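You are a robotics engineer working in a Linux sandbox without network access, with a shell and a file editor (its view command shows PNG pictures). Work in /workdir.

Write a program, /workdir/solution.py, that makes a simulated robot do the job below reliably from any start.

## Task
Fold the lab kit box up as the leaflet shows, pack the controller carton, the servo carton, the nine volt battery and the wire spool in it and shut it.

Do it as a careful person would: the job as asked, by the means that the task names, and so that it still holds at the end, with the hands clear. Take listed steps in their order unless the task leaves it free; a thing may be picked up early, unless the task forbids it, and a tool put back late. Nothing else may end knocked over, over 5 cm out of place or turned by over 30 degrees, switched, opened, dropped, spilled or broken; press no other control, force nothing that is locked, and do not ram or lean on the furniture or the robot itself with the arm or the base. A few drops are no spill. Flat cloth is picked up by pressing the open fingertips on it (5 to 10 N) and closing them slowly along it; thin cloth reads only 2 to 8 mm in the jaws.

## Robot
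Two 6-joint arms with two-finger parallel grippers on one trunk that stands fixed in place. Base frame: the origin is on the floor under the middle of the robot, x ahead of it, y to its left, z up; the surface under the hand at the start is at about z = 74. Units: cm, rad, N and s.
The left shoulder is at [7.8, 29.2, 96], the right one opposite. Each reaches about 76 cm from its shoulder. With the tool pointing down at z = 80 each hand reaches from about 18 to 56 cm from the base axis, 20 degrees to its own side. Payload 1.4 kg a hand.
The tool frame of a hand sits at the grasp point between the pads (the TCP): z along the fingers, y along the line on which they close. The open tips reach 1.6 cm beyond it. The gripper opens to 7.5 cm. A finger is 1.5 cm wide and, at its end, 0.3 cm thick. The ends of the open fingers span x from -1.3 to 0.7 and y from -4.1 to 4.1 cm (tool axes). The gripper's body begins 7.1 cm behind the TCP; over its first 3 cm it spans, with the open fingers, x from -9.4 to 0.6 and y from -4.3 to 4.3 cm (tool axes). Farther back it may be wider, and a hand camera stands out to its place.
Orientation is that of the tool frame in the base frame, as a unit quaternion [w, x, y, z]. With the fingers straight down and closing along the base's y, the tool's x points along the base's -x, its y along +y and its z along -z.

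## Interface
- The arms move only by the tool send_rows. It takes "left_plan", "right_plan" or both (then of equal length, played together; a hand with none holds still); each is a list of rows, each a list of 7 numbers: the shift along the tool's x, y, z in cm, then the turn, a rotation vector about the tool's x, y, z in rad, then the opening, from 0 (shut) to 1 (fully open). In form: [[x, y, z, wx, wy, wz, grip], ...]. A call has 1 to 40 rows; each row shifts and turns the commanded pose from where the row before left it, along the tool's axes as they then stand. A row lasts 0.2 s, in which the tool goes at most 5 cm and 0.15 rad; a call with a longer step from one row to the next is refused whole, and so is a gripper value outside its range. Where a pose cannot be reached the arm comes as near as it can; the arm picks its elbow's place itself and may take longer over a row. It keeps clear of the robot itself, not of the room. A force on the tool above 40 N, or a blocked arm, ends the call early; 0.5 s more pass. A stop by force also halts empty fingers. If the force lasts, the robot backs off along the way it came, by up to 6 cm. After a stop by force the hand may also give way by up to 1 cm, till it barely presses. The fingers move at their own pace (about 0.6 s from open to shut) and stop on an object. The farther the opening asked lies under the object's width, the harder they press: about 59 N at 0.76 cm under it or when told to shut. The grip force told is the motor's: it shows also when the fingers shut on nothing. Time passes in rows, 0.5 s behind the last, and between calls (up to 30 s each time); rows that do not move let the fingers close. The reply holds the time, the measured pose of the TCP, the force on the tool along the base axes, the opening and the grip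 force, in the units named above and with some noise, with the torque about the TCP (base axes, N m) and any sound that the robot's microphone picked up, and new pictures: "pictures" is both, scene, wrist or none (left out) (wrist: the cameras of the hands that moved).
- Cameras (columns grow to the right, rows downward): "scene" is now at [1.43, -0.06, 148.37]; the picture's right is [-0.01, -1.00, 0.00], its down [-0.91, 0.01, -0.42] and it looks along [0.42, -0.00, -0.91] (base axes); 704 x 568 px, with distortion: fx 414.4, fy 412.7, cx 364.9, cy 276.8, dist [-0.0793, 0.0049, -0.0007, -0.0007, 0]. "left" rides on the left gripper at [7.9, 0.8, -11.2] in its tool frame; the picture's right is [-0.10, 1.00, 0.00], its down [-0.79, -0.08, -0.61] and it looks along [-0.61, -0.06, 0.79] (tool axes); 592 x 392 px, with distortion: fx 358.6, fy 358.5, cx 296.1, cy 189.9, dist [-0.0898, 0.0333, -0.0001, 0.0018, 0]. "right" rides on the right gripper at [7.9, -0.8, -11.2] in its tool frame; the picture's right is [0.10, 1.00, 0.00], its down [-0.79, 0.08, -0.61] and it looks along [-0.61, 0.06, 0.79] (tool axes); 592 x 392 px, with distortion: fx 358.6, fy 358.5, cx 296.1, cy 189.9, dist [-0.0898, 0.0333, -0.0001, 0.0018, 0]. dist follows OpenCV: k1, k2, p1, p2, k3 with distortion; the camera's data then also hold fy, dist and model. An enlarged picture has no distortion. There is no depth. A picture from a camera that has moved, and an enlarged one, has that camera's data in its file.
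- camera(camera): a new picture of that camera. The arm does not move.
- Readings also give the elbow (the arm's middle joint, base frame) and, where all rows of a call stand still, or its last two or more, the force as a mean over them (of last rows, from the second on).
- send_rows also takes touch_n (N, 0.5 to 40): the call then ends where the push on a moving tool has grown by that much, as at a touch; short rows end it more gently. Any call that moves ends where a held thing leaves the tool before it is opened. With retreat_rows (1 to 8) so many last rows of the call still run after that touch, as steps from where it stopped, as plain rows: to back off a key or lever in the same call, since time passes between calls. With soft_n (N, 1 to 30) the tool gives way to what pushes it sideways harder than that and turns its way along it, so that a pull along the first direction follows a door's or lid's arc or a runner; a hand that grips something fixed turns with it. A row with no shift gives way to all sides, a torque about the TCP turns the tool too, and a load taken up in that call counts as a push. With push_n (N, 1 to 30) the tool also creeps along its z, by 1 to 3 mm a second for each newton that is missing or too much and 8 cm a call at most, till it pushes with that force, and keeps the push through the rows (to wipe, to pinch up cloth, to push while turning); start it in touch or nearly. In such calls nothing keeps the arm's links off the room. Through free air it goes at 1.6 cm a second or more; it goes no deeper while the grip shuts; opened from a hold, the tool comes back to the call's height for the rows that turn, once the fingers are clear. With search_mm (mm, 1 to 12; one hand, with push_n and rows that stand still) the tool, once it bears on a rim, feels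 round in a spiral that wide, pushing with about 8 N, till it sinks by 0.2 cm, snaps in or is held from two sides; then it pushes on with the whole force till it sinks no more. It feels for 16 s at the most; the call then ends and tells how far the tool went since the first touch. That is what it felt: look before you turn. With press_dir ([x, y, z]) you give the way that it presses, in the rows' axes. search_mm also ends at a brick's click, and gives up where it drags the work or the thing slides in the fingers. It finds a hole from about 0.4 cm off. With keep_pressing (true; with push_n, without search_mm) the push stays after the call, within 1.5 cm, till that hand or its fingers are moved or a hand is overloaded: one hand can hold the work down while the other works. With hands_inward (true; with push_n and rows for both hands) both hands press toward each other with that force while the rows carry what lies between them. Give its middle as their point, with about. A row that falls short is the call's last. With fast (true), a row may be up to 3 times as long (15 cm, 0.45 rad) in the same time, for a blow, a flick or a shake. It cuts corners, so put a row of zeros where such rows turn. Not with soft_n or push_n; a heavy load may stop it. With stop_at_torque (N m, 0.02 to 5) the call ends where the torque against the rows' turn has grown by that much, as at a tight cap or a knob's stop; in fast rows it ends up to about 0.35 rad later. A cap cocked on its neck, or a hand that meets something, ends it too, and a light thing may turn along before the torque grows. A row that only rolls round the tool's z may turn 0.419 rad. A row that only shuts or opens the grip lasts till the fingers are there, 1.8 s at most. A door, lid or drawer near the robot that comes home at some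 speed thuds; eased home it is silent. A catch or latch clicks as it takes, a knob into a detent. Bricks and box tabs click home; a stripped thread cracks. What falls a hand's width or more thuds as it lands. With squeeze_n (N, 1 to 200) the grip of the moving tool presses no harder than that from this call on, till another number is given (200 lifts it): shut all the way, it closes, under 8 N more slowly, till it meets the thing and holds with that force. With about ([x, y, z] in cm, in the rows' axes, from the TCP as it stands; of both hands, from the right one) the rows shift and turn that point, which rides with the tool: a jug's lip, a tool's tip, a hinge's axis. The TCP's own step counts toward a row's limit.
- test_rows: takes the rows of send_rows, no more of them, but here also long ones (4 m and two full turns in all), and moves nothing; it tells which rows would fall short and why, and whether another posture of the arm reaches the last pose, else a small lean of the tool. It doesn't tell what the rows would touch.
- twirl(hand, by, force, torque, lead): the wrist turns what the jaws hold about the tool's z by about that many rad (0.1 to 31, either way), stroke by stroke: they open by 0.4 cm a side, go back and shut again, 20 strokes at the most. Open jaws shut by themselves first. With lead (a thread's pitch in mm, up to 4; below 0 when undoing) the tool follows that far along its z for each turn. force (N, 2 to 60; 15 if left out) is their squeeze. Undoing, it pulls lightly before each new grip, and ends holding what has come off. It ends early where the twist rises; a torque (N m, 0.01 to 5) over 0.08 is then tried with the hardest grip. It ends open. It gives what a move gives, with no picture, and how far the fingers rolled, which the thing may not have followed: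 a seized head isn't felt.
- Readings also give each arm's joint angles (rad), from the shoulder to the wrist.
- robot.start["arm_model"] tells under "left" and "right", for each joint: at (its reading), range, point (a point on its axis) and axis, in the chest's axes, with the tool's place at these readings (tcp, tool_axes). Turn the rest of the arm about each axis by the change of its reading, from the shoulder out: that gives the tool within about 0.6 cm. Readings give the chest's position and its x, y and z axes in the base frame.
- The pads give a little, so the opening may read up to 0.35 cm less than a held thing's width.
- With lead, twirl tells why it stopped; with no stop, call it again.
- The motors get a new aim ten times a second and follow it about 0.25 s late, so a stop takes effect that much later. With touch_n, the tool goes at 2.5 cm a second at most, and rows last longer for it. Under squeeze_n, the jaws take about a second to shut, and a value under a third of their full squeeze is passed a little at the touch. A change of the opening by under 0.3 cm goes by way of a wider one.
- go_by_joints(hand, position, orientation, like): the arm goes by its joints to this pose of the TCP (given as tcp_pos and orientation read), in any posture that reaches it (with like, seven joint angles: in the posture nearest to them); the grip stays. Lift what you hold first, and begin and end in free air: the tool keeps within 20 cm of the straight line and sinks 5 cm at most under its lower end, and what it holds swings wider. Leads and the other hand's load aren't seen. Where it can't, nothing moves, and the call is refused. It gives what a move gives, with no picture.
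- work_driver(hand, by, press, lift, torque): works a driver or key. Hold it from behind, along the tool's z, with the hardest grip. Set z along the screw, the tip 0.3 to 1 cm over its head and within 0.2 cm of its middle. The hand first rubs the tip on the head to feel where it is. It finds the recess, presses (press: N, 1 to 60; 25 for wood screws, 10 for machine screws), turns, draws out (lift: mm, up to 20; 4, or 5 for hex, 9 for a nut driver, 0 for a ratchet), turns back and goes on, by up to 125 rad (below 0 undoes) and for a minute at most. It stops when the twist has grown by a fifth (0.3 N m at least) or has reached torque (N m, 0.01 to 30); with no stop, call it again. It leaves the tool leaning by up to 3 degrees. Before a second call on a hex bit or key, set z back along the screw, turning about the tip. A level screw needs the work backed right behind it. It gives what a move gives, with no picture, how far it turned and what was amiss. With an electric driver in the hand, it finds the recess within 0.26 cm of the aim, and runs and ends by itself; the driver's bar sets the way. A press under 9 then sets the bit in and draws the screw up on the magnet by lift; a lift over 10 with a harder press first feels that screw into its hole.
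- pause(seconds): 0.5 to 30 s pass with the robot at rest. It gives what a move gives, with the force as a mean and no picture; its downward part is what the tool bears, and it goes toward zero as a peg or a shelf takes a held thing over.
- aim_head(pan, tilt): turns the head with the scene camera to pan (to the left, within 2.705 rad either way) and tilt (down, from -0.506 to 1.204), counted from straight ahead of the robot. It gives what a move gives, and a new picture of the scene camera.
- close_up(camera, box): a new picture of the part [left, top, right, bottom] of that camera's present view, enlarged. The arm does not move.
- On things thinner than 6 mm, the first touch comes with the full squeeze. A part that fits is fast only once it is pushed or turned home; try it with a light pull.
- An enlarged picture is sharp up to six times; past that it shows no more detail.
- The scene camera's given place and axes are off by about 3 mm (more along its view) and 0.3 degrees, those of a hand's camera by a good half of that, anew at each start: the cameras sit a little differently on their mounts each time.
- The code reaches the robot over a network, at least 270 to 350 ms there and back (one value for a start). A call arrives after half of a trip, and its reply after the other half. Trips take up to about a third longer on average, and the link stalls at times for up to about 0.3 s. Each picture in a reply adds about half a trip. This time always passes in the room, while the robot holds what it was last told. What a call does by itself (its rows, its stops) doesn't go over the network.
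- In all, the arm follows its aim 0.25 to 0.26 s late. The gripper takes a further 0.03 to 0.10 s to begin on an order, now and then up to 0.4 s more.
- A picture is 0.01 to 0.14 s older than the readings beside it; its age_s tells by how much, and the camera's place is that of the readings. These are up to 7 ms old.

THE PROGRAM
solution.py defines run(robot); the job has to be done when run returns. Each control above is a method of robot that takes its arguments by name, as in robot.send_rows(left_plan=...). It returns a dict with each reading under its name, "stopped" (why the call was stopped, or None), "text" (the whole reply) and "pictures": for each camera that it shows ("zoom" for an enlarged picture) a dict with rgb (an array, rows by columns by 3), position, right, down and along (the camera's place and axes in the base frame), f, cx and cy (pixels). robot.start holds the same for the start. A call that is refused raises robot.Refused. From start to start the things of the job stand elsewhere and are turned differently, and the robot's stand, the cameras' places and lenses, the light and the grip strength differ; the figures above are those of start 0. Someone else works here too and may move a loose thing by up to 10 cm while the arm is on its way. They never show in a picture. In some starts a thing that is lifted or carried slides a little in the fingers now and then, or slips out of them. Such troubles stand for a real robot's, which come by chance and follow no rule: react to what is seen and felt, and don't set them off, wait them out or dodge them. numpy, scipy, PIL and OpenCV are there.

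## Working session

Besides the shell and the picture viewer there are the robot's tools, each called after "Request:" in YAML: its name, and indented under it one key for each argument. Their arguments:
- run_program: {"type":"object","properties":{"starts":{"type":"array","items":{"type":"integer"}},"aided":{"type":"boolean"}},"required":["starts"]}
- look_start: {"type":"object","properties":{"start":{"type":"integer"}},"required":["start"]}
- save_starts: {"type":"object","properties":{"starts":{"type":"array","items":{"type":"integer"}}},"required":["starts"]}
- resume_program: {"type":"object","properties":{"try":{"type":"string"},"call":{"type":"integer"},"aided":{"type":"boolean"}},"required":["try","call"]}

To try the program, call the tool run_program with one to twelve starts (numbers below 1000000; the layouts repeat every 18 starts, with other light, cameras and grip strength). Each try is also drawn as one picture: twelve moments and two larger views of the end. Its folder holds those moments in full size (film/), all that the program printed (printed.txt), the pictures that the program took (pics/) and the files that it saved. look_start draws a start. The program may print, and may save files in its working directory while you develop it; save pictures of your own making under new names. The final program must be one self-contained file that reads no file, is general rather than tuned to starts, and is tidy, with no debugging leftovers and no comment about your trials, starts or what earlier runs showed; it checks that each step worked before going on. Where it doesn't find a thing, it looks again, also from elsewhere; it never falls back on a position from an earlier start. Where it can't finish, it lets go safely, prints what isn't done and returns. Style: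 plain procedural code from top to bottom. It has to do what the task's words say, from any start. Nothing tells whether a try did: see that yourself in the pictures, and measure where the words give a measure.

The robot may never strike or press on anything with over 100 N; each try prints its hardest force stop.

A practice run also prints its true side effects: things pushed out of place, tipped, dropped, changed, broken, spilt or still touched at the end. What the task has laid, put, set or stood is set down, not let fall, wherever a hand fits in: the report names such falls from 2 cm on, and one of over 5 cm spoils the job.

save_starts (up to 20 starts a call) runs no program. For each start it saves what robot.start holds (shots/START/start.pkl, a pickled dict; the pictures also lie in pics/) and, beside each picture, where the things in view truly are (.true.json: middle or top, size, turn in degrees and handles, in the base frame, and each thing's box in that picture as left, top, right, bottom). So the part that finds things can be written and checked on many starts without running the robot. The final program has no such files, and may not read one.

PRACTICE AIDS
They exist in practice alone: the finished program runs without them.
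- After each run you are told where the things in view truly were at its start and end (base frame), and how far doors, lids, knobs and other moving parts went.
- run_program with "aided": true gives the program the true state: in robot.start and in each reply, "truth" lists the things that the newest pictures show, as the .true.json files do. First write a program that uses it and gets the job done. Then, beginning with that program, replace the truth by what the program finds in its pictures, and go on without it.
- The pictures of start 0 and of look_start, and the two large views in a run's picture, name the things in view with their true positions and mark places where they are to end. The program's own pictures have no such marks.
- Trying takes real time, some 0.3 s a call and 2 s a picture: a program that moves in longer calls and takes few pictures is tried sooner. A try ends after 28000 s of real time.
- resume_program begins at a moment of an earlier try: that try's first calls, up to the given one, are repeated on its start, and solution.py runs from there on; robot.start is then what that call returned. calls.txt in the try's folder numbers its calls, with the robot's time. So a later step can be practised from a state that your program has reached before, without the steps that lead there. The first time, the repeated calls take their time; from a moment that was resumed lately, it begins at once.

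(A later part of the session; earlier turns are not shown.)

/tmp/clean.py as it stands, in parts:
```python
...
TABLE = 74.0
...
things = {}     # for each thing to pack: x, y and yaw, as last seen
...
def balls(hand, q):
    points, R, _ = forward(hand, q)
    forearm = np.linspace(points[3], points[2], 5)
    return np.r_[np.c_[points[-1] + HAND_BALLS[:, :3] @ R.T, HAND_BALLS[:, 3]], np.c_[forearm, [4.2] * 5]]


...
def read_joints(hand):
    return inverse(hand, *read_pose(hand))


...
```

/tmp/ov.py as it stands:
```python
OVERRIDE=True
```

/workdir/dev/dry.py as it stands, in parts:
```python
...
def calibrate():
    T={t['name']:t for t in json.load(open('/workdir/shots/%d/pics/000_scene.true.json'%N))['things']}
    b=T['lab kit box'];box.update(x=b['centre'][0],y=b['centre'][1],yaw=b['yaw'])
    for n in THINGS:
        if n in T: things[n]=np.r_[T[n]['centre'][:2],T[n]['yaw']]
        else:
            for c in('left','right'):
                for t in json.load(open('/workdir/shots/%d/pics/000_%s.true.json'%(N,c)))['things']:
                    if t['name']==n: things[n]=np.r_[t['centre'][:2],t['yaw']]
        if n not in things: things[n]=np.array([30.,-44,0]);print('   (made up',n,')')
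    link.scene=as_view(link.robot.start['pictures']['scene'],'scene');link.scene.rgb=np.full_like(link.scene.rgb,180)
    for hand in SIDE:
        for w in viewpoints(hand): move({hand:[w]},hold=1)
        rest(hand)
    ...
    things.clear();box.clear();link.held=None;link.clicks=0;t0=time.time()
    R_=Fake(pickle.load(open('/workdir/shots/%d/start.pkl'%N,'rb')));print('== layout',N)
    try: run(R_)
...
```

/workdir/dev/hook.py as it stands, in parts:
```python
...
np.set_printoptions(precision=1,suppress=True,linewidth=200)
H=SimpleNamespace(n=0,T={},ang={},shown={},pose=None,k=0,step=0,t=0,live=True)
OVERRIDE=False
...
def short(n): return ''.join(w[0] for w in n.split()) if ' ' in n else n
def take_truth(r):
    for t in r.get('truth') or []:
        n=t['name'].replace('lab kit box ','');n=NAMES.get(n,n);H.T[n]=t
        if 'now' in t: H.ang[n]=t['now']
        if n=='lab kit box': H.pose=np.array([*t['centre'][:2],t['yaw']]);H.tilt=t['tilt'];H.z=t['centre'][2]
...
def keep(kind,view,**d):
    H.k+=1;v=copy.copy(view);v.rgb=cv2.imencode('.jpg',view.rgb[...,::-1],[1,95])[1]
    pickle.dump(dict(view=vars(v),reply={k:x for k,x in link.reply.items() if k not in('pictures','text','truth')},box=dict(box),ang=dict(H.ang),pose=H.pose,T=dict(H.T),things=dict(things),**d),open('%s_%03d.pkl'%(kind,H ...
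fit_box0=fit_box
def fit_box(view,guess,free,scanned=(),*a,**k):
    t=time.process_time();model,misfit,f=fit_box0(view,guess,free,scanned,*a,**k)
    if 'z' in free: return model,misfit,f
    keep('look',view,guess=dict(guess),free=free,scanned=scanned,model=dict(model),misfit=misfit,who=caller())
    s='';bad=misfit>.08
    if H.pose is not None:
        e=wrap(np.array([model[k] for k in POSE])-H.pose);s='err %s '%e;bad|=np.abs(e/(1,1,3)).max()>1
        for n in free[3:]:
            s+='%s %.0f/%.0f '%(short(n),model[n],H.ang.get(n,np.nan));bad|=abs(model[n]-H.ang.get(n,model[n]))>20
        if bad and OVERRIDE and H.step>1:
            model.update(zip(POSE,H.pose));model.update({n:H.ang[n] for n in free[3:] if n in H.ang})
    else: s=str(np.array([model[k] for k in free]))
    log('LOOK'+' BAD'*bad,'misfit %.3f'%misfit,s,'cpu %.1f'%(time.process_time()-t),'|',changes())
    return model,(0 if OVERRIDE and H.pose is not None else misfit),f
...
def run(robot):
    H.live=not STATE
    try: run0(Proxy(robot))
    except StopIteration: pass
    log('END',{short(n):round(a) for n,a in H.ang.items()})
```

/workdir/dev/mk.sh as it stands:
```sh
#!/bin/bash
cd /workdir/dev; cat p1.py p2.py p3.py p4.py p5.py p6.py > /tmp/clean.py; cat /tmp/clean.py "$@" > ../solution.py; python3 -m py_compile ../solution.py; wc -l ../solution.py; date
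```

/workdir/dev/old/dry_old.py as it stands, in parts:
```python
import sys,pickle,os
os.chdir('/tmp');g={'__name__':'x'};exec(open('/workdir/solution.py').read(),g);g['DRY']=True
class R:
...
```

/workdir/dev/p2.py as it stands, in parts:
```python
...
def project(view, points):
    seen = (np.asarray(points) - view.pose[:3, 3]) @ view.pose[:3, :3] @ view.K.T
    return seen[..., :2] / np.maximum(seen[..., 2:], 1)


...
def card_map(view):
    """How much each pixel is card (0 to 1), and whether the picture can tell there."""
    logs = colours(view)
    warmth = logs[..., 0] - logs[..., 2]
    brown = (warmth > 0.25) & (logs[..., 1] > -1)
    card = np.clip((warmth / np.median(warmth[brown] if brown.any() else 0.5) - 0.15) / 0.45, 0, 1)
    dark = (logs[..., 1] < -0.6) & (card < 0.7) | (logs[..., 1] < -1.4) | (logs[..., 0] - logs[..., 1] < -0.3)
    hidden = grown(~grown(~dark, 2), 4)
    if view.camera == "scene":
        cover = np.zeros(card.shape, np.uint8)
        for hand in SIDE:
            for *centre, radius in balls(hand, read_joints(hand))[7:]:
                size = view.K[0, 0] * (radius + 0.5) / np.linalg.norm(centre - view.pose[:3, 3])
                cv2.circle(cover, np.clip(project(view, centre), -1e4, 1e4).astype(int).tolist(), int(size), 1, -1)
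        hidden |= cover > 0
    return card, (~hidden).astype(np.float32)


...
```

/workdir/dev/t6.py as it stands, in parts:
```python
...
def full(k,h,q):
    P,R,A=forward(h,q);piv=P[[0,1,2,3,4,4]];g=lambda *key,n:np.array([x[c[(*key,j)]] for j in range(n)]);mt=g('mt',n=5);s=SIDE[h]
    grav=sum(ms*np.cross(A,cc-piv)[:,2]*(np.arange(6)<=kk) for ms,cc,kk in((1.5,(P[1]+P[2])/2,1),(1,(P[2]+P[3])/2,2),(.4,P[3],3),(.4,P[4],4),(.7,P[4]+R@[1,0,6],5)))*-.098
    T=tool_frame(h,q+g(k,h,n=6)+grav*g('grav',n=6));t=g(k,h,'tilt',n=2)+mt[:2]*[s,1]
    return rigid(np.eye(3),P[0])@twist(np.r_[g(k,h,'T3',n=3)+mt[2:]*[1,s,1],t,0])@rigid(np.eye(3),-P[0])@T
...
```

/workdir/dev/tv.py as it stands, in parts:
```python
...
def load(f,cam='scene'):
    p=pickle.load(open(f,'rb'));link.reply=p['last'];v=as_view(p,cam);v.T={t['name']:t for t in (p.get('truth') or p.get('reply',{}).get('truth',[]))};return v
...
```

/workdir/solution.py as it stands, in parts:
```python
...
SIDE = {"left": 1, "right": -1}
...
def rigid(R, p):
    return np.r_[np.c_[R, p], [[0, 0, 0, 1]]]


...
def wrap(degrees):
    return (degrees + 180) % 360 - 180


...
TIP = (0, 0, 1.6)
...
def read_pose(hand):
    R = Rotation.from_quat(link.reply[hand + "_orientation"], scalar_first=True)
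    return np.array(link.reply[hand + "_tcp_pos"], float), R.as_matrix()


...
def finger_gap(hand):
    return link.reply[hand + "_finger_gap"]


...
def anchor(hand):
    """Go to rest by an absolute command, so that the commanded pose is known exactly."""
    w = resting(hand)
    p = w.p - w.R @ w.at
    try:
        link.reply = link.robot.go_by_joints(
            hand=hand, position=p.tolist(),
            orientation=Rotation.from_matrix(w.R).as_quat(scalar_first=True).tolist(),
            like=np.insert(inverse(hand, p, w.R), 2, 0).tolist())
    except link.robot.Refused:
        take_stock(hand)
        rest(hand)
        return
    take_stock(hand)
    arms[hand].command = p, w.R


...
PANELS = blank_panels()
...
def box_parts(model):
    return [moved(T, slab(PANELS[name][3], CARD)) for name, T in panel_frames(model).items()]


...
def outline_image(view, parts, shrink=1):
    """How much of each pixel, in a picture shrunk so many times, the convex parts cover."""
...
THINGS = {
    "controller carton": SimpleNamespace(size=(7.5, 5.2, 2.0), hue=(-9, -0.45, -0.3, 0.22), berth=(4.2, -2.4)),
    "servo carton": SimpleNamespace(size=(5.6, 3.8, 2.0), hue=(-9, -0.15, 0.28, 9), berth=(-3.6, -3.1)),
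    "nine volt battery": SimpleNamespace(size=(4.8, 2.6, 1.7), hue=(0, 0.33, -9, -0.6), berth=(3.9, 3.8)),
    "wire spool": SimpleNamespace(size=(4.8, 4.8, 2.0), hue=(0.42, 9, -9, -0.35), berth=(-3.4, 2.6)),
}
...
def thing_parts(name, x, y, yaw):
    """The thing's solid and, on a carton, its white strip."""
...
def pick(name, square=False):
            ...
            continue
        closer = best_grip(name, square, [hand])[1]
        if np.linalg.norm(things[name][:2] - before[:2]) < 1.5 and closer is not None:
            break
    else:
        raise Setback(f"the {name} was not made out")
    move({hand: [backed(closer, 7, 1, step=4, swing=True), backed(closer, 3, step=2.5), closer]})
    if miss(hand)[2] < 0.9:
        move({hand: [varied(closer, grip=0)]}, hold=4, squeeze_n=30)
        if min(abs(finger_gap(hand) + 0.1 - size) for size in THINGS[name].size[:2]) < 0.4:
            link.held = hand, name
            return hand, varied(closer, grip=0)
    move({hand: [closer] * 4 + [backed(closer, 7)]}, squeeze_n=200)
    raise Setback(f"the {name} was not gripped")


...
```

Request:
run_program:
  starts: [4,12,17]
  aided: true

```text
start 4: the program crashed; ended at 6 s after 4 calls; force stops 0; side effects: none; picture: runs/063_start4/film.png
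truly, at the start (base frame, cm): lab kit box middle [47.2, 4.6, 74.1], turned -172.0 degrees; controller carton middle [28.7, 24.0, 75.0], turned -66.0 degrees; lab kit box inside top [47.2, 4.4, 74.3], turned -172.0 degrees; servo carton middle [37.2, 29.2, 75.0], turned 87.0 degrees; nine volt battery middle [32.7, -24.4, 74.8], turned -99.0 degrees; wire spool middle [24.1, -21.4, 75.0], turned -148.0 degrees; lab kit box right lid wing middle [39.1, -17.3, 74.1], turned to 0.0 degrees (shut 90.0, open 0.0); lab kit box right back ear middle [36.5, -7.4, 74.1], turned to 0.0 degrees (shut 90.0, open 0.0); lab kit box lid middle [50.2, -15.3, 74.1], turned to 0.0 degrees (shut 90.0, open 0.0); lab kit box back wall middle [48.7, -5.7, 74.1], turned to -0.0 degrees (shut 90.0, open 0.0); lab kit box right front ear middle [33.5, 12.9, 74.1], turned to -0.0 degrees (shut 90.0, open 0.0); lab kit box lid flap middle [51.6, -24.6, 74.1], turned to 0.0 degrees (shut 90.0, open 0.0); lab kit box right side middle [35.0, 2.7, 74.1], turned to 0.0 degrees (shut 90.0, open 0.0); lab kit box wall top middle [45.2, 17.7, 74.1], turned to -0.0 degrees (shut 90.0, open 0.0); lab kit box inner wall middle [44.8, 20.6, 74.1], turned to -0.0 degrees (shut 90.0, open 0.0); lab kit box front wall middle [45.7, 14.8, 74.1], turned to -0.0 degrees (shut 90.0, open 0.0)
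truly, at the end (base frame, cm): lab kit box middle [47.2, 4.6, 74.1], turned -172.0 degrees; controller carton middle [28.7, 24.0, 75.0], turned -66.0 degrees; lab kit box inside top [47.2, 4.4, 74.3], turned -172.0 degrees; servo carton middle [37.2, 29.2, 75.0], turned 87.0 degrees; nine volt battery middle [32.7, -24.4, 74.8], turned -99.0 degrees; wire spool middle [24.1, -21.4, 75.0], turned -148.0 degrees; lab kit box inner wall middle [44.8, 20.6, 74.1], turned to -0.0 degrees (shut 90.0, open 0.0); lab kit box right lid wing middle [39.1, -17.3, 74.1], turned to 0.0 degrees (shut 90.0, open 0.0); lab kit box right front ear middle [33.5, 12.9, 74.1], turned to -0.0 degrees (shut 90.0, open 0.0); lab kit box lid flap middle [51.6, -24.6, 74.1], turned to 0.0 degrees (shut 90.0, open 0.0); lab kit box wall top middle [45.2, 17.7, 74.1], turned to -0.0 degrees (shut 90.0, open 0.0); lab kit box front wall middle [45.7, 14.8, 74.1], turned to -0.0 degrees (shut 90.0, open 0.0); lab kit box lid middle [50.2, -15.3, 74.1], turned to 0.0 degrees (shut 90.0, open 0.0); lab kit box right back ear middle [36.5, -7.4, 74.1], turned to 0.0 degrees (shut 90.0, open 0.0); box leaflet middle [69.2, 42.3, 87.3], turned -73.0 degrees
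truly, parts that move: lab kit box right lid wing turns from 90 (shut) to 0 (open) degrees: 0 at the start, 0 to 0 on the way, 0 at the end; lab kit box right back ear turns from 90 (shut) to 0 (open) degrees: 0 at the start, 0 to 0 on the way, 0 at the end; lab kit box lid turns from 90 (shut) to 0 (open) degrees: 0 at the start, 0 to 0 on the way, 0 at the end; lab kit box back wall turns from 90 (shut) to 0 (open) degrees: -0 at the start, -0 to -0 on the way, -0 at the end; lab kit box right front ear turns from 90 (shut) to 0 (open) degrees: -0 at the start, -0 to -0 on the way, -0 at the end; lab kit box lid flap turns from 90 (shut) to 0 (open) degrees: 0 at the start, 0 to 0 on the way, 0 at the end; lab kit box right side turns from 90 (shut) to 0 (open) degrees: 0 at the start, 0 to 0 on the way, 0 at the end; lab kit box wall top turns from 90 (shut) to 0 (open) degrees: -0 at the start, -0 to -0 on the way, -0 at the end
Traceback (most recent call last):
  File "solution.py", line 1609, in run
    try: run0(Proxy(robot))
         ~~~~^^^^^^^^^^^^^^
  File "solution.py", line 1496, in run
    step(*arguments)
    ~~~~^^^^^^^^^^^^
  File "solution.py", line 1600, in step_
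    return f(*a)
  File "solution.py", line 683, in calibrate
    look()
    ~~~~^^
  File "solution.py", line 592, in look
    model, misfit, _ = fit_box(close_up(np.concatenate(box_parts(box)), 40), box, POSE + folds, folds)
                       ~~~~~~~^^^^^^^^^^^^^^^^^^^^^^^^^^^^^^^^^^^^^^^^^^^^^^^^^^^^^^^^^^^^^^^^^^^^^^^^
  File "solution.py", line 1572, in fit_box
    log('LOOK'+' BAD'*bad,'misfit %.3f'%misfit,s,'cpu %.1f'%(time.process_time()-t),'|',changes())
               ~~~~~~^~~~
TypeError: can't multiply sequence by non-int of type 'numpy.bool'

start 12: the program crashed; ended at 6 s after 4 calls; force stops 0; side effects: none; picture: runs/063_start12/film.png
truly, at the start (base frame, cm): lab kit box middle [37.2, -2.6, 74.1], turned -100.0 degrees; controller carton middle [26.0, 29.9, 75.0], turned -31.0 degrees; lab kit box inside top [37.3, -2.6, 74.3], turned -100.0 degrees; servo carton middle [18.9, 19.0, 75.0], turned 168.0 degrees; nine volt battery middle [28.4, -22.1, 74.8], turned 94.0 degrees; wire spool middle [18.5, -21.3, 75.0], turned 73.0 degrees; lab kit box left side middle [39.3, 9.5, 74.1], turned to 0.0 degrees (shut 90.0, open 0.0); lab kit box left front ear middle [29.2, 11.3, 74.1], turned to -0.0 degrees (shut 90.0, open 0.0); lab kit box left back ear middle [49.4, 7.7, 74.1], turned to 0.0 degrees (shut 90.0, open 0.0); lab kit box right front ear middle [24.9, -12.9, 74.1], turned to -0.0 degrees (shut 90.0, open 0.0); lab kit box front wall middle [27.0, -0.8, 74.1], turned to -0.0 degrees (shut 90.0, open 0.0); lab kit box wall top middle [24.0, -0.3, 74.1], turned to -0.0 degrees (shut 90.0, open 0.0); lab kit box right side middle [35.0, -14.7, 74.1], turned to 0.0 degrees (shut 90.0, open 0.0); lab kit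 box inner wall middle [21.1, 0.2, 74.1], turned to -0.0 degrees (shut 90.0, open 0.0); lab kit box back wall middle [47.3, -4.4, 74.1], turned to -0.0 degrees (shut 90.0, open 0.0); lab kit box left lid wing middle [59.3, 4.9, 74.1], turned to 0.0 degrees (shut 90.0, open 0.0)
truly, at the end (base frame, cm): lab kit box middle [37.2, -2.6, 74.1], turned -100.0 degrees; controller carton middle [26.0, 29.9, 75.0], turned -31.0 degrees; lab kit box inside top [37.3, -2.6, 74.3], turned -100.0 degrees; servo carton middle [18.9, 19.0, 75.0], turned 168.0 degrees; nine volt battery middle [28.4, -22.1, 74.8], turned 94.0 degrees; wire spool middle [18.5, -21.3, 75.0], turned 73.0 degrees; box leaflet middle [58.0, 44.3, 87.3], turned -84.0 degrees; lab kit box right side middle [35.0, -14.7, 74.1], turned to 0.0 degrees (shut 90.0, open 0.0); lab kit box right front ear middle [24.9, -12.9, 74.1], turned to -0.0 degrees (shut 90.0, open 0.0); lab kit box left front ear middle [29.2, 11.3, 74.1], turned to -0.0 degrees (shut 90.0, open 0.0); lab kit box right back ear middle [45.1, -16.5, 74.1], turned to 0.0 degrees (shut 90.0, open 0.0); lab kit box left side middle [39.3, 9.5, 74.1], turned to 0.0 degrees (shut 90.0, open 0.0)
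truly, parts that move: lab kit box left side turns from 90 (shut) to 0 (open) degrees: 0 at the start, 0 to 0 on the way, 0 at the end; lab kit box left front ear turns from 90 (shut) to 0 (open) degrees: -0 at the start, -0 to -0 on the way, -0 at the end; lab kit box left back ear turns from 90 (shut) to 0 (open) degrees: 0 at the start, 0 to 0 on the way, 0 at the end; lab kit box right front ear turns from 90 (shut) to 0 (open) degrees: -0 at the start, -0 to -0 on the way, -0 at the end; lab kit box front wall turns from 90 (shut) to 0 (open) degrees: -0 at the start, -0 to -0 on the way, -0 at the end; lab kit box wall top turns from 90 (shut) to 0 (open) degrees: -0 at the start, -0 to -0 on the way, -0 at the end; lab kit box right side turns from 90 (shut) to 0 (open) degrees: 0 at the start, 0 to 0 on the way, 0 at the end; lab kit box inner wall turns from 90 (shut) to 0 (open) degrees: -0 at the start, -0 to -0 on the way, -0 at the end
Traceback (most recent call last):
  File "solution.py", line 1609, in run
    try: run0(Proxy(robot))
         ~~~~^^^^^^^^^^^^^^
  File "solution.py", line 1496, in run
    step(*arguments)
    ~~~~^^^^^^^^^^^^
  File "solution.py", line 1600, in step_
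    return f(*a)
  File "solution.py", line 683, in calibrate
    look()
    ~~~~^^
  File "solution.py", line 592, in look
    model, misfit, _ = fit_box(close_up(np.concatenate(box_parts(box)), 40), box, POSE + folds, folds)
                       ~~~~~~~^^^^^^^^^^^^^^^^^^^^^^^^^^^^^^^^^^^^^^^^^^^^^^^^^^^^^^^^^^^^^^^^^^^^^^^^
  File "solution.py", line 1572, in fit_box
    log('LOOK'+' BAD'*bad,'misfit %.3f'%misfit,s,'cpu %.1f'%(time.process_time()-t),'|',changes())
               ~~~~~~^~~~
TypeError: can't multiply sequence by non-int of type 'numpy.bool'

start 17: the program crashed; ended at 6 s after 4 calls; force stops 0; side effects: none; picture: runs/063_start17/film.png
truly, at the start (base frame, cm): lab kit box middle [42.3, 5.2, 74.1], turned -85.0 degrees; controller carton middle [34.1, 37.4, 75.0], turned 147.0 degrees; lab kit box inside top [42.5, 5.3, 74.3], turned -85.0 degrees; servo carton middle [45.9, 29.2, 75.0], turned 92.0 degrees; nine volt battery middle [34.3, -15.4, 74.8], turned 24.0 degrees; wire spool middle [43.7, -24.8, 75.0], turned -83.0 degrees; lab kit box right front ear middle [33.2, -7.9, 74.1], turned to -0.0 degrees (shut 90.0, open 0.0); lab kit box right side middle [43.4, -7.0, 74.1], turned to 0.0 degrees (shut 90.0, open 0.0); lab kit box front wall middle [32.0, 4.3, 74.1], turned to -0.0 degrees (shut 90.0, open 0.0); lab kit box wall top middle [29.0, 4.0, 74.1], turned to -0.0 degrees (shut 90.0, open 0.0); lab kit box inner wall middle [26.1, 3.8, 74.1], turned to -0.0 degrees (shut 90.0, open 0.0); lab kit box right back ear middle [53.6, -6.1, 74.1], turned to 0.0 degrees (shut 90.0, open 0.0); lab kit box left front ear middle [31.0, 16.6, 74.1], turned to -0.0 degrees (shut 90.0, open 0.0); lab kit box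 back wall middle [52.6, 6.2, 74.1], turned to -0.0 degrees (shut 90.0, open 0.0); lab kit box left side middle [41.2, 17.5, 74.1], turned to 0.0 degrees (shut 90.0, open 0.0); lab kit box right lid wing middle [63.7, -4.1, 74.1], turned to 0.0 degrees (shut 90.0, open 0.0)
truly, at the end (base frame, cm): lab kit box middle [42.3, 5.2, 74.1], turned -85.0 degrees; controller carton middle [34.1, 37.4, 75.0], turned 147.0 degrees; lab kit box inside top [42.5, 5.3, 74.3], turned -85.0 degrees; servo carton middle [45.9, 29.2, 75.0], turned 92.0 degrees; nine volt battery middle [34.3, -15.4, 74.8], turned 24.0 degrees; wire spool middle [43.7, -24.8, 75.0], turned -83.0 degrees; lab kit box left front ear middle [31.0, 16.6, 74.1], turned to -0.0 degrees (shut 90.0, open 0.0); lab kit box left side middle [41.2, 17.5, 74.1], turned to 0.0 degrees (shut 90.0, open 0.0); box leaflet middle [66.2, 51.4, 87.3], turned -69.0 degrees; lab kit box left back ear middle [51.4, 18.4, 74.1], turned to 0.0 degrees (shut 90.0, open 0.0); lab kit box right front ear middle [33.2, -7.9, 74.1], turned to -0.0 degrees (shut 90.0, open 0.0)
truly, parts that move: lab kit box right front ear turns from 90 (shut) to 0 (open) degrees: -0 at the start, -0 to -0 on the way, -0 at the end; lab kit box right side turns from 90 (shut) to 0 (open) degrees: 0 at the start, 0 to 0 on the way, 0 at the end; lab kit box front wall turns from 90 (shut) to 0 (open) degrees: -0 at the start, -0 to -0 on the way, -0 at the end; lab kit box wall top turns from 90 (shut) to 0 (open) degrees: -0 at the start, -0 to -0 on the way, -0 at the end; lab kit box inner wall turns from 90 (shut) to 0 (open) degrees: -0 at the start, -0 to -0 on the way, -0 at the end; lab kit box right back ear turns from 90 (shut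) to 0 (open) degrees: 0 at the start, 0 to 0 on the way, 0 at the end; lab kit box left front ear turns from 90 (shut) to 0 (open) degrees: -0 at the start, -0 to -0 on the way, -0 at the end; lab kit box back wall turns from 90 (shut) to 0 (open) degrees: -0 at the start, -0 to -0 on the way, -0 at the end
Traceback (most recent call last):
  File "solution.py", line 1609, in run
    try: run0(Proxy(robot))
         ~~~~^^^^^^^^^^^^^^
  File "solution.py", line 1496, in run
    step(*arguments)
    ~~~~^^^^^^^^^^^^
  File "solution.py", line 1600, in step_
    return f(*a)
  File "solution.py", line 683, in calibrate
    look()
    ~~~~^^
  File "solution.py", line 592, in look
    model, misfit, _ = fit_box(close_up(np.concatenate(box_parts(box)), 40), box, POSE + folds, folds)
                       ~~~~~~~^^^^^^^^^^^^^^^^^^^^^^^^^^^^^^^^^^^^^^^^^^^^^^^^^^^^^^^^^^^^^^^^^^^^^^^^
  File "solution.py", line 1572, in fit_box
    log('LOOK'+' BAD'*bad,'misfit %.3f'%misfit,s,'cpu %.1f'%(time.process_time()-t),'|',changes())
               ~~~~~~^~~~
TypeError: can't multiply sequence by non-int of type 'numpy.bool'
```

```bash
cd /workdir/dev; python3 - <<'E'
s=open('hook.py').read()
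s=s.replace("' BAD'*bad","' BAD'*bool(bad)")
s=s.replace("""    for t in r.get('truth') or []:
""","""    if r.get('truth'): H.fresh=set()
    for t in r.get('truth') or []:
""").replace("H.T[n]=t\n","H.T[n]=t;H.fresh.add(n)\n").replace("t=0,live=True","t=0,live=True,fresh=set()")
s=s.replace("""s+='%s %.0f/%.0f '%(short(n),model[n],H.ang.get(n,np.nan));bad|=abs(model[n]-H.ang.get(n,model[n]))>20""","""s+='%s %.0f/%.0f%s '%(short(n),model[n],H.ang.get(n,np.nan),'?'*(n not in H.fresh));bad|=n in H.fresh and abs(model[n]-H.ang[n])>20""")
s=s.replace("for n in free[3:] if n in H.ang})","for n in free[3:] if n in H.fresh})").replace("ang=dict(H.ang),","ang=dict(H.ang),fresh=set(H.fresh),")
open('hook.py','w').write(s)
E
cat > smoke.py <<'E'
"""smoke test of ../solution.py with drawn pictures"""
import os,sys,json,pickle,time
os.makedirs('/tmp/smoke',exist_ok=True);os.chdir('/tmp/smoke')
exec(open('/workdir/solution.py').read())
N=int(sys.argv[1]);start=pickle.load(open('/workdir/shots/%d/start.pkl'%N,'rb'))
TT={t['name']:t for t in json.load(open('/workdir/shots/%d/pics/000_scene.true.json'%N))['things']}
true_things={n:np.r_[TT[n]['centre'][:2],TT[n]['yaw']] for n in THINGS}
b=TT['lab kit box'];B0=dict({n:0 for n in PANELS},x=b['centre'][0],y=b['centre'][1],yaw=b['yaw'],z=74,pitch=0,roll=0)
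COL={'controller carton':(30,130,120),'servo carton':(50,70,140),'nine volt battery':(200,160,30),'wire spool':(220,90,30)}
class Fake:
    class Refused(Exception): pass
    def __init__(s):
        s.start=start;s.pose={h:(np.array(start[h+'_tcp_pos'],float),Rotation.from_quat(start[h+'_orientation'],scalar_first=True).as_matrix()) for h in SIDE};s.t=0;s.grip={h:1 for h in SIDE};s.gap=dict(s.grip);s.held=None
        s.mount={h:np.linalg.inv(rigid(s.pose[h][1],s.pose[h][0]))@s.P(start['pictures'][h]) for h in SIDE}
    def P(s,p): return rigid(np.c_[p['right'],p['down'],p['along']],p['position'])
    def model(s): return B0 if H.step<2 else box
    def reply(s,**k):
        m=s.model()
        r={'text':'heard: click, click' if H.step==8 else '','time_s':s.t,'stopped':None,**k,'truth':[dict(name='lab kit box',centre=[m['x'],m['y'],74],yaw=m['yaw'],tilt=0)]+[dict(name=n,centre=[*p[:2],75],yaw=p[2],tilt=0) for n,p in true_things.items()]+[dict(name='lab kit box left side',now=m['left side'])]}
        for h,(p,R) in s.pose.items(): r[h+'_tcp_pos']=p;r[h+'_orientation']=Rotation.from_matrix(R).as_quat(scalar_first=True);r[h+'_finger_gap']=s.gap[h]
        return r
    def send_rows(s,**k):
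        for h in SIDE:
            for r in k.get(h+'_plan',[]):
                p,R=s.pose[h];s.pose[h]=(p+R@r[:3],R@Rotation.from_rotvec(r[3:6]).as_matrix());s.grip[h]=r[6];s.t+=.2
                p,R=s.pose[h];tip=p+R@TIP;yaw=np.degrees(np.arctan2(R[1,1],R[0,1]))
                if s.held and s.held[0]==h:
                    true_things[s.held[1]]=np.r_[tip[:2],wrap(yaw+s.held[2])]
                    if r[6]>0: s.held=None
                elif r[6]==0 and k.get('squeeze_n')==30:
                    n=min(THINGS,key=lambda n:np.linalg.norm(true_things[n][:2]-tip[:2]));s.held=(h,n,true_things[n][2]-yaw)
            s.gap[h]=THINGS[s.held[1]].size[1]-.1 if s.held and s.held[0]==h else max(7.5*s.grip[h],.9 if H.step>8 and h=='left' else .2)
        return s.reply()
    def go_by_joints(s,hand,position,orientation,like):
        s.pose[hand]=(np.array(position),Rotation.from_quat(orientation,scalar_first=True).as_matrix());return s.reply()
    def pause(s,seconds): return s.reply()
    def draw(s,cam,crop=None):
        p=dict(start['pictures'][cam]);p.pop('dist');p['fy']=p['f'];T=s.P(p) if cam=='scene' else rigid(s.pose[cam][1],s.pose[cam][0])@s.mount[cam]
        p.update(position=T[:3,3],right=T[:3,0],down=T[:3,1],along=T[:3,2]);h,w=p['rgb'].shape[:2]
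        if crop:
            k=min(w/(crop[2]-crop[0]),h/(crop[3]-crop[1]));p.update(f=p['f']*k,fy=p['f']*k,cx=(p['cx']-crop[0])*k,cy=(p['cy']-crop[1])*k);w,h=int((crop[2]-crop[0])*k),int((crop[3]-crop[1])*k)
        v=SimpleNamespace(rgb=np.full((h,w,3),190.),pose=T,K=np.array([[p['f'],0,p['cx']],[0,p['f'],p['cy']],[0,0,1]]))
        def paint(parts,c): a=outline_image(v,parts)[...,None];v.rgb=v.rgb*(1-a)+a*c
        paint(box_parts(s.model()),(170,130,95))
        for n,q in true_things.items(): a,b=thing_parts(n,*q);paint([a],COL[n]);paint(b,(210,210,210))
        p['rgb']=v.rgb.astype(np.uint8);return p
    def camera(s,camera): return dict(pictures={camera:s.draw(camera)},truth=s.reply()['truth'])
    def close_up(s,camera,box): return dict(pictures={'zoom':s.draw(camera,box)},truth=s.reply()['truth'])
    def aim_head(s,pan,tilt): return s.reply(pictures={'scene':s.draw('scene')})
run(Fake())
E
./mk.sh hook.py /tmp/ov.py; time python3 smoke.py 4 2>&1 | tail -20; grep -c . /tmp/smoke/log.txt; grep "LOOK\|SETB" /tmp/smoke/log.txt | cut -c1-120 | head -50
```

```text
1613 ../solution.py
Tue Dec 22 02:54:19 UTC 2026
The box is folded, packed and shut.
301
  4    0 LOOK misfit 0.002 err [ 0. -0. -0.]  cpu 1.0 | box[  47.2    4.6 -172.     0. ]
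 36   33 LOOK misfit 0.002 err [ 0.  0. -0.]  cpu 0.9 | 
 83   87 LOOK misfit 0.002 err [-0.1  0.  -0. ]  cpu 0.7 | 
 87  110 LOOK misfit 0.002 err [-0.1  0.  -0. ]  cpu 0.8 | box[ 40.   0. -90.   0.]
 89  112 LOOK misfit 0.002 err [-0.1  0.  -0. ]  cpu 0.9 | 
102  160 LOOK misfit 0.002 err [-0.1  0.  -0. ] ls 93/93 lfe -42/nan? lbe -42/nan?  cpu 3.6 | ls=93
104  163 LOOK misfit 0.002 err [-0.1  0.  -0. ]  cpu 0.8 | 
117  211 LOOK misfit 0.002 err [-0.1  0.  -0. ] rs 93/nan? rfe -42/nan? rbe -42/nan?  cpu 3.1 | 
119  213 LOOK misfit 0.002 err [-0.1  0.  -0. ]  cpu 0.5 | 
124  224 LOOK misfit 0.001 err [-0.1  0.  -0. ]  cpu 0.6 | 
126  226 LOOK misfit 0.002 err [-0.1  0.  -0. ]  cpu 0.6 | 
133  245 LOOK misfit 0.002 err [-0.1  0.  -0. ]  cpu 0.6 | 
142  272 LOOK misfit 0.002 err [-0.1  0.  -0. ]  cpu 0.6 | 
146  278 LOOK misfit 0.001 err [-0.1  0.  -0. ] lfe 85/nan? rfe 85/nan?  cpu 1.9 | 
148  279 LOOK misfit 0.001 err [-0.1  0.  -0. ]  cpu 0.5 | 
155  299 LOOK misfit 0.001 err [-0.1  0.  -0. ]  cpu 0.5 | 
164  326 LOOK misfit 0.001 err [-0.1  0.  -0. ]  cpu 0.6 | 
168  332 LOOK misfit 0.001 err [-0.1  0.  -0. ] lbe 84/nan? rbe 85/nan?  cpu 1.9 | 
170  335 LOOK misfit 0.001 err [-0.1  0.  -0. ]  cpu 0.7 | 
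176  360 LOOK misfit 0.001 err [-0.1  0.  -0. ] front 20/nan?  cpu 1.3 | 
187  390 LOOK misfit 0.001 err [-0.1  0.  -0. ] front 90/nan? inner 92/nan?  cpu 3.1 | 
191  397 LOOK misfit 0.001 err [-0.1  0.  -0. ] front 90/nan?  cpu 1.5 | 
193  399 LOOK misfit 0.001 err [-0.1 -0.  -0. ]  cpu 0.6 | 
199  404 LOOK misfit 0.001 err [-0.1 -0.  -0. ] back 0/nan? lid -0/nan?  cpu 3.3 | 
208  449 LOOK misfit 0.001 err [-0.1  0.  -0. ] back 24/nan? lid 8/nan?  cpu 2.1 | 
213  453 LOOK misfit 0.001 err [-0.1  0.   0. ] back 24/nan? lid 8/nan?  cpu 3.3 | 
220  475 LOOK misfit 0.001 err [-0.1  0.   0. ] back 24/nan? lid 8/nan? lw 88/nan?  cpu 5.3 | 
225  477 LOOK misfit 0.001 err [-0.1 -0.  -0. ] back 24/nan? lid 8/nan?  cpu 3.5 | 
232  501 LOOK misfit 0.001 err [-0.1 -0.  -0. ] back 24/nan? lid 8/nan? rw 88/nan?  cpu 4.0 | 
237  504 LOOK misfit 0.001 err [-0.1 -0.  -0. ] back 24/nan? lid 8/nan?  cpu 1.9 | 
244  523 LOOK misfit 0.001 err [-0.1 -0.  -0. ] back 24/nan? lid 8/nan? flap 72/nan?  cpu 4.0 | 
249  525 LOOK misfit 0.001 err [-0.1  0.  -0. ] back 24/nan? lid 8/nan?  cpu 2.1 | 
252  529 LOOK misfit 0.001 err [-0.1  0.  -0. ] back 24/nan? lid 8/nan?  cpu 2.6 | 
255  529 LOOK misfit 0.001 err [-0.1 -0.  -0. ]  cpu 0.6 | 
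265  544 LOOK misfit 0.017 err [-0.1 -0.  -0. ]  cpu 0.9 | 
268  544 LOOK misfit 0.017 err [-0.1 -0.  -0. ]  cpu 0.8 | 
278  559 LOOK misfit 0.024 err [-0.1 -0.  -0. ]  cpu 1.2 | 
281  559 LOOK misfit 0.024 err [-0.1 -0.  -0. ]  cpu 1.0 | box[  38.4    4.  -186.1    0. ]
292  575 LOOK misfit 0.024 err [-0.1 -0.  -0. ]  cpu 1.1 | 
295  575 LOOK misfit 0.024 err [-0.1  0.  -0. ]  cpu 1.1 | 
306  592 LOOK misfit 0.024 err [-0.1 -0.  -0. ]  cpu 1.1 | 
308  595 LOOK misfit 0.024 err [-0.1 -0.  -0. ]  cpu 1.2 | 
322  627 LOOK misfit 0.057 err [-0.1  0.  -0. ] lid 90/nan? back 89/nan?  cpu 2.5 | 
real	2m17.983s
user	2m26.020s
sys	0m4.137s
```

```bash
cd /workdir/dev; python3 - <<'E'
s=open('p2.py').read()
s=s.replace('''        for hand in SIDE:
            for *centre, radius in balls(hand, read_joints(hand))[7:]:
                size = view.K[0, 0] * (radius + 0.5) / np.linalg.norm(centre - view.pose[:3, 3])
                cv2.circle(cover, np.clip(project(view, centre), -1e4, 1e4).astype(int).tolist(), int(size), 1, -1)
''','''        in_view = [ball for hand in SIDE for ball in balls(hand, read_joints(hand))[7:]]
        for *centre, radius in in_view + [(x, y, TABLE + 2, 3.5) for x, y, _ in things.values()]:
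            size = view.K[0, 0] * (radius + 0.5) / np.linalg.norm(centre - view.pose[:3, 3])
            cv2.circle(cover, np.clip(project(view, centre), -1e4, 1e4).astype(int).tolist(), int(size), 1, -1)
''')
open('p2.py','w').write(s)
E
./mk.sh hook.py /tmp/ov.py
```

```text
1613 ../solution.py
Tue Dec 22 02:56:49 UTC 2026
```

Request:
run_program:
  starts: [4,12,17]
  aided: true

```text
start 4: the program ran to its end; ended at 535 s after 217 calls; force stops 0; side effects: none; picture: runs/064_start4/film.png
truly, at the start (base frame, cm): lab kit box middle [47.2, 4.6, 74.1], turned -172.0 degrees; controller carton middle [28.7, 24.0, 75.0], turned -66.0 degrees; lab kit box inside top [47.2, 4.4, 74.3], turned -172.0 degrees; servo carton middle [37.2, 29.2, 75.0], turned 87.0 degrees; nine volt battery middle [32.7, -24.4, 74.8], turned -99.0 degrees; wire spool middle [24.1, -21.4, 75.0], turned -148.0 degrees; lab kit box right lid wing middle [39.1, -17.3, 74.1], turned to 0.0 degrees (shut 90.0, open 0.0); lab kit box right back ear middle [36.5, -7.4, 74.1], turned to 0.0 degrees (shut 90.0, open 0.0); lab kit box lid middle [50.2, -15.3, 74.1], turned to 0.0 degrees (shut 90.0, open 0.0); lab kit box back wall middle [48.7, -5.7, 74.1], turned to -0.0 degrees (shut 90.0, open 0.0); lab kit box right front ear middle [33.5, 12.9, 74.1], turned to -0.0 degrees (shut 90.0, open 0.0); lab kit box lid flap middle [51.6, -24.6, 74.1], turned to 0.0 degrees (shut 90.0, open 0.0); lab kit box right side middle [35.0, 2.7, 74.1], turned to 0.0 degrees (shut 90.0, open 0.0); lab kit box wall top middle [45.2, 17.7, 74.1], turned to -0.0 degrees (shut 90.0, open 0.0); lab kit box inner wall middle [44.8, 20.6, 74.1], turned to -0.0 degrees (shut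 90.0, open 0.0); lab kit box front wall middle [45.7, 14.8, 74.1], turned to -0.0 degrees (shut 90.0, open 0.0)
truly, at the end (base frame, cm): lab kit box middle [41.3, 0.3, 74.2], turned -97.0 degrees; controller carton middle [43.1, 40.1, 75.0], turned -67.0 degrees; lab kit box inside top [41.5, 0.3, 74.3], turned -97.0 degrees; servo carton middle [31.1, 39.9, 75.0], turned 88.0 degrees; nine volt battery middle [31.1, -41.0, 74.8], turned -98.0 degrees; wire spool middle [43.1, -41.1, 75.0], turned -148.0 degrees; lab kit box left front ear middle [32.7, 13.8, 74.2], turned to 0.1 degrees (shut 90.0, open 0.0); lab kit box right front ear middle [29.6, -10.6, 74.2], turned to 0.1 degrees (shut 90.0, open 0.0); lab kit box right side middle [39.8, -11.9, 74.1], turned to 0.0 degrees (shut 90.0, open 0.0); lab kit box left side middle [42.9, 12.5, 74.1], turned to -0.0 degrees (shut 90.0, open 0.0)
truly, parts that move: lab kit box right lid wing turns from 90 (shut) to 0 (open) degrees: 0 at the start, 0 to 0 on the way, 0 at the end; lab kit box right back ear turns from 90 (shut) to 0 (open) degrees: 0 at the start, 0 to 0.3 on the way, 0.3 at the end; lab kit box lid turns from 90 (shut) to 0 (open) degrees: 0 at the start, 0 to 0 on the way, -0 at the end; lab kit box back wall turns from 90 (shut) to 0 (open) degrees: -0 at the start, -0 to -0 on the way, 0 at the end; lab kit box right front ear turns from 90 (shut) to 0 (open) degrees: -0 at the start, -0 to 0.1 on the way, 0.1 at the end; lab kit box lid flap turns from 90 (shut) to 0 (open) degrees: 0 at the start, 0 to 0 on the way, 0 at the end; lab kit box right side turns from 90 (shut) to 0 (open) degrees: 0 at the start, 0 to 0.1 on the way, 0 at the end; lab kit box wall top turns from 90 (shut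) to 0 (open) degrees: -0 at the start, -0 to -0 on the way, -0 at the end
the blank was not brought to its place
the blank was not brought to its place
the blank was not brought to its place
the blank was not brought to its place
Not done: raise the left side, raise the right side, fold in the front ears, fold in the back ears, roll in the front wall, seat the tabs, lift the lid off the table, fold up the left wing, fold up the right wing, fold up the flap, place the box for packing, pack the controller carton, pack the servo carton, pack the nine volt battery, pack the wire spool, shut the lid

start 12: the program ran to its end; ended at 820 s after 279 calls; force stops 0; side effects: none; picture: runs/064_start12/film.png
truly, at the start (base frame, cm): lab kit box middle [37.2, -2.6, 74.1], turned -100.0 degrees; controller carton middle [26.0, 29.9, 75.0], turned -31.0 degrees; lab kit box inside top [37.3, -2.6, 74.3], turned -100.0 degrees; servo carton middle [18.9, 19.0, 75.0], turned 168.0 degrees; nine volt battery middle [28.4, -22.1, 74.8], turned 94.0 degrees; wire spool middle [18.5, -21.3, 75.0], turned 73.0 degrees; lab kit box left side middle [39.3, 9.5, 74.1], turned to 0.0 degrees (shut 90.0, open 0.0); lab kit box left front ear middle [29.2, 11.3, 74.1], turned to -0.0 degrees (shut 90.0, open 0.0); lab kit box left back ear middle [49.4, 7.7, 74.1], turned to 0.0 degrees (shut 90.0, open 0.0); lab kit box right front ear middle [24.9, -12.9, 74.1], turned to -0.0 degrees (shut 90.0, open 0.0); lab kit box front wall middle [27.0, -0.8, 74.1], turned to -0.0 degrees (shut 90.0, open 0.0); lab kit box wall top middle [24.0, -0.3, 74.1], turned to -0.0 degrees (shut 90.0, open 0.0); lab kit box right side middle [35.0, -14.7, 74.1], turned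 to 0.0 degrees (shut 90.0, open 0.0); lab kit box inner wall middle [21.1, 0.2, 74.1], turned to -0.0 degrees (shut 90.0, open 0.0); lab kit box back wall middle [47.3, -4.4, 74.1], turned to -0.0 degrees (shut 90.0, open 0.0); lab kit box left lid wing middle [59.3, 4.9, 74.1], turned to 0.0 degrees (shut 90.0, open 0.0)
truly, at the end (base frame, cm): lab kit box middle [37.1, 4.0, 74.1], turned -180.0 degrees; controller carton middle [30.9, 39.9, 75.0], turned -32.0 degrees; lab kit box inside top [37.1, 3.8, 74.3], turned -180.0 degrees; servo carton middle [40.1, 46.1, 75.0], turned -71.0 degrees; nine volt battery middle [30.7, -40.1, 74.8], turned 96.0 degrees; wire spool middle [42.9, -41.2, 75.0], turned -17.0 degrees; lab kit box lid flap middle [37.2, -25.5, 74.2], turned to 0.0 degrees (shut 90.0, open 0.0); box leaflet middle [58.0, 44.3, 87.3], turned -84.0 degrees; lab kit box inner wall middle [37.1, 15.1, 79.1], turned to 52.1 degrees (shut 90.0, open 0.0); lab kit box right lid wing middle [26.0, -16.5, 74.2], turned to 0.1 degrees (shut 90.0, open 0.0); lab kit box wall top middle [37.1, 16.6, 76.7], turned to 49.9 degrees (shut 90.0, open 0.0); lab kit box lid middle [37.2, -16.1, 74.2], turned to -0.0 degrees (shut 90.0, open 0.0); lab kit box right front ear middle [30.4, 11.5, 76.8], turned to 85.2 degrees (shut 90.0, open 0.0); lab kit box front wall middle [37.1, 14.1, 75.2], turned to 24.2 degrees (shut 90.0, open 0.0); lab kit box left front ear middle [43.8, 11.6, 76.8], turned to 85.3 degrees (shut 90.0, open 0.0); lab kit box left lid wing middle [48.4, -16.4, 74.2], turned to 0.1 degrees (shut 90.0, open 0.0)
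truly, parts that move: lab kit box left side turns from 90 (shut) to 0 (open) degrees: 0 at the start, 0 to 160.6 on the way, 90.5 at the end; lab kit box left front ear turns from 90 (shut) to 0 (open) degrees: -0 at the start, -77.3 to 142 on the way, 85.3 at the end; lab kit box left back ear turns from 90 (shut) to 0 (open) degrees: 0 at the start, -77.3 to 154.4 on the way, 88.4 at the end; lab kit box right front ear turns from 90 (shut) to 0 (open) degrees: -0 at the start, -77.2 to 141.4 on the way, 85.2 at the end; lab kit box front wall turns from 90 (shut) to 0 (open) degrees: -0 at the start, -0.1 to 90.9 on the way, 24.2 at the end; lab kit box wall top turns from 90 (shut) to 0 (open) degrees: -0 at the start, -0 to 96.8 on the way, 49.9 at the end; lab kit box right side turns from 90 (shut) to 0 (open) degrees: 0 at the start, 0 to 160.6 on the way, 90.5 at the end; lab kit box inner wall turns from 90 (shut) to 0 (open) degrees: -0 at the start, -0 to 99.9 on the way, 52.1 at the end
the blank was not brought to its place
the front wall did not stay rolled in
the front wall did not stay rolled in
the front wall did not stay rolled in
the front wall did not stay rolled in
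Not done: roll in the front wall, seat the tabs, lift the lid off the table, fold up the left wing, fold up the right wing, fold up the flap, place the box for packing, pack the controller carton, pack the servo carton, pack the nine volt battery, pack the wire spool, shut the lid

start 17: the program ran to its end; ended at 770 s after 267 calls; force stops 0; side effects: none; picture: runs/064_start17/film.png
truly, at the start (base frame, cm): lab kit box middle [42.3, 5.2, 74.1], turned -85.0 degrees; controller carton middle [34.1, 37.4, 75.0], turned 147.0 degrees; lab kit box inside top [42.5, 5.3, 74.3], turned -85.0 degrees; servo carton middle [45.9, 29.2, 75.0], turned 92.0 degrees; nine volt battery middle [34.3, -15.4, 74.8], turned 24.0 degrees; wire spool middle [43.7, -24.8, 75.0], turned -83.0 degrees; lab kit box right front ear middle [33.2, -7.9, 74.1], turned to -0.0 degrees (shut 90.0, open 0.0); lab kit box right side middle [43.4, -7.0, 74.1], turned to 0.0 degrees (shut 90.0, open 0.0); lab kit box front wall middle [32.0, 4.3, 74.1], turned to -0.0 degrees (shut 90.0, open 0.0); lab kit box wall top middle [29.0, 4.0, 74.1], turned to -0.0 degrees (shut 90.0, open 0.0); lab kit box inner wall middle [26.1, 3.8, 74.1], turned to -0.0 degrees (shut 90.0, open 0.0); lab kit box right back ear middle [53.6, -6.1, 74.1], turned to 0.0 degrees (shut 90.0, open 0.0); lab kit box left front ear middle [31.0, 16.6, 74.1], turned to -0.0 degrees (shut 90.0, open 0.0); lab kit box back wall middle [52.6, 6.2, 74.1], turned to -0.0 degrees (shut 90.0, open 0.0); lab kit box left side middle [41.2, 17.5, 74.1], turned to 0.0 degrees (shut 90.0, open 0.0); lab kit box right lid wing middle [63.7, -4.1, 74.1], turned to 0.0 degrees (shut 90.0, open 0.0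)
truly, at the end (base frame, cm): lab kit box middle [37.4, 4.1, 74.1], turned -180.0 degrees; controller carton middle [34.1, 37.4, 75.0], turned 147.0 degrees; lab kit box inside top [37.4, 3.9, 74.3], turned -180.0 degrees; servo carton middle [43.0, 46.1, 75.0], turned 94.0 degrees; nine volt battery middle [43.0, -40.8, 74.8], turned 23.0 degrees; wire spool middle [30.9, -40.7, 75.0], turned -83.0 degrees; lab kit box lid flap middle [37.5, -25.4, 74.2], turned to 0.0 degrees (shut 90.0, open 0.0); lab kit box right lid wing middle [26.2, -16.4, 74.2], turned to 0.1 degrees (shut 90.0, open 0.0); lab kit box inner wall middle [37.4, 15.7, 78.4], turned to 62.2 degrees (shut 90.0, open 0.0); lab kit box wall top middle [37.4, 17.0, 76.0], turned to 46.2 degrees (shut 90.0, open 0.0); lab kit box lid middle [37.4, -16.0, 74.2], turned to -0.0 degrees (shut 90.0, open 0.0); lab kit box right front ear middle [30.7, 11.7, 76.8], turned to 84.2 degrees (shut 90.0, open 0.0); lab kit box front wall middle [37.4, 14.3, 74.9], turned to 16.6 degrees (shut 90.0, open 0.0); lab kit box left front ear middle [44.1, 11.8, 76.8], turned to 83.9 degrees (shut 90.0, open 0.0); lab kit box left lid wing middle [48.7, -16.3, 74.2], turned to 0.2 degrees (shut 90.0, open 0.0); box leaflet middle [66.2, 51.4, 87.3], turned -69.0 degrees
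truly, parts that move: lab kit box right front ear turns from 90 (shut) to 0 (open) degrees: -0 at the start, -77 to 141.5 on the way, 84.2 at the end; lab kit box right side turns from 90 (shut) to 0 (open) degrees: 0 at the start, 0 to 160.5 on the way, 90.7 at the end; lab kit box front wall turns from 90 (shut) to 0 (open) degrees: -0 at the start, -0.1 to 91 on the way, 16.6 at the end; lab kit box wall top turns from 90 (shut) to 0 (open) degrees: -0 at the start, -0 to 91 on the way, 46.2 at the end; lab kit box inner wall turns from 90 (shut) to 0 (open) degrees: -0 at the start, -0 to 110.2 on the way, 62.2 at the end; lab kit box right back ear turns from 90 (shut) to 0 (open) degrees: 0 at the start, -77 to 157.6 on the way, 88.2 at the end; lab kit box left front ear turns from 90 (shut) to 0 (open) degrees: -0 at the start, -76 to 141.5 on the way, 83.9 at the end; lab kit box back wall turns from 90 (shut) to 0 (open) degrees: -0 at the start, -0.6 to 0.9 on the way, 0 at the end
the servo carton was not gripped
the front wall did not stay rolled in
the front wall did not stay rolled in
the front wall did not stay rolled in
the front wall did not stay rolled in
Not done: roll in the front wall, seat the tabs, lift the lid off the table, fold up the left wing, fold up the right wing, fold up the flap, place the box for packing, pack the controller carton, pack the servo carton, pack the nine volt battery, pack the wire spool, shut the lid
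```

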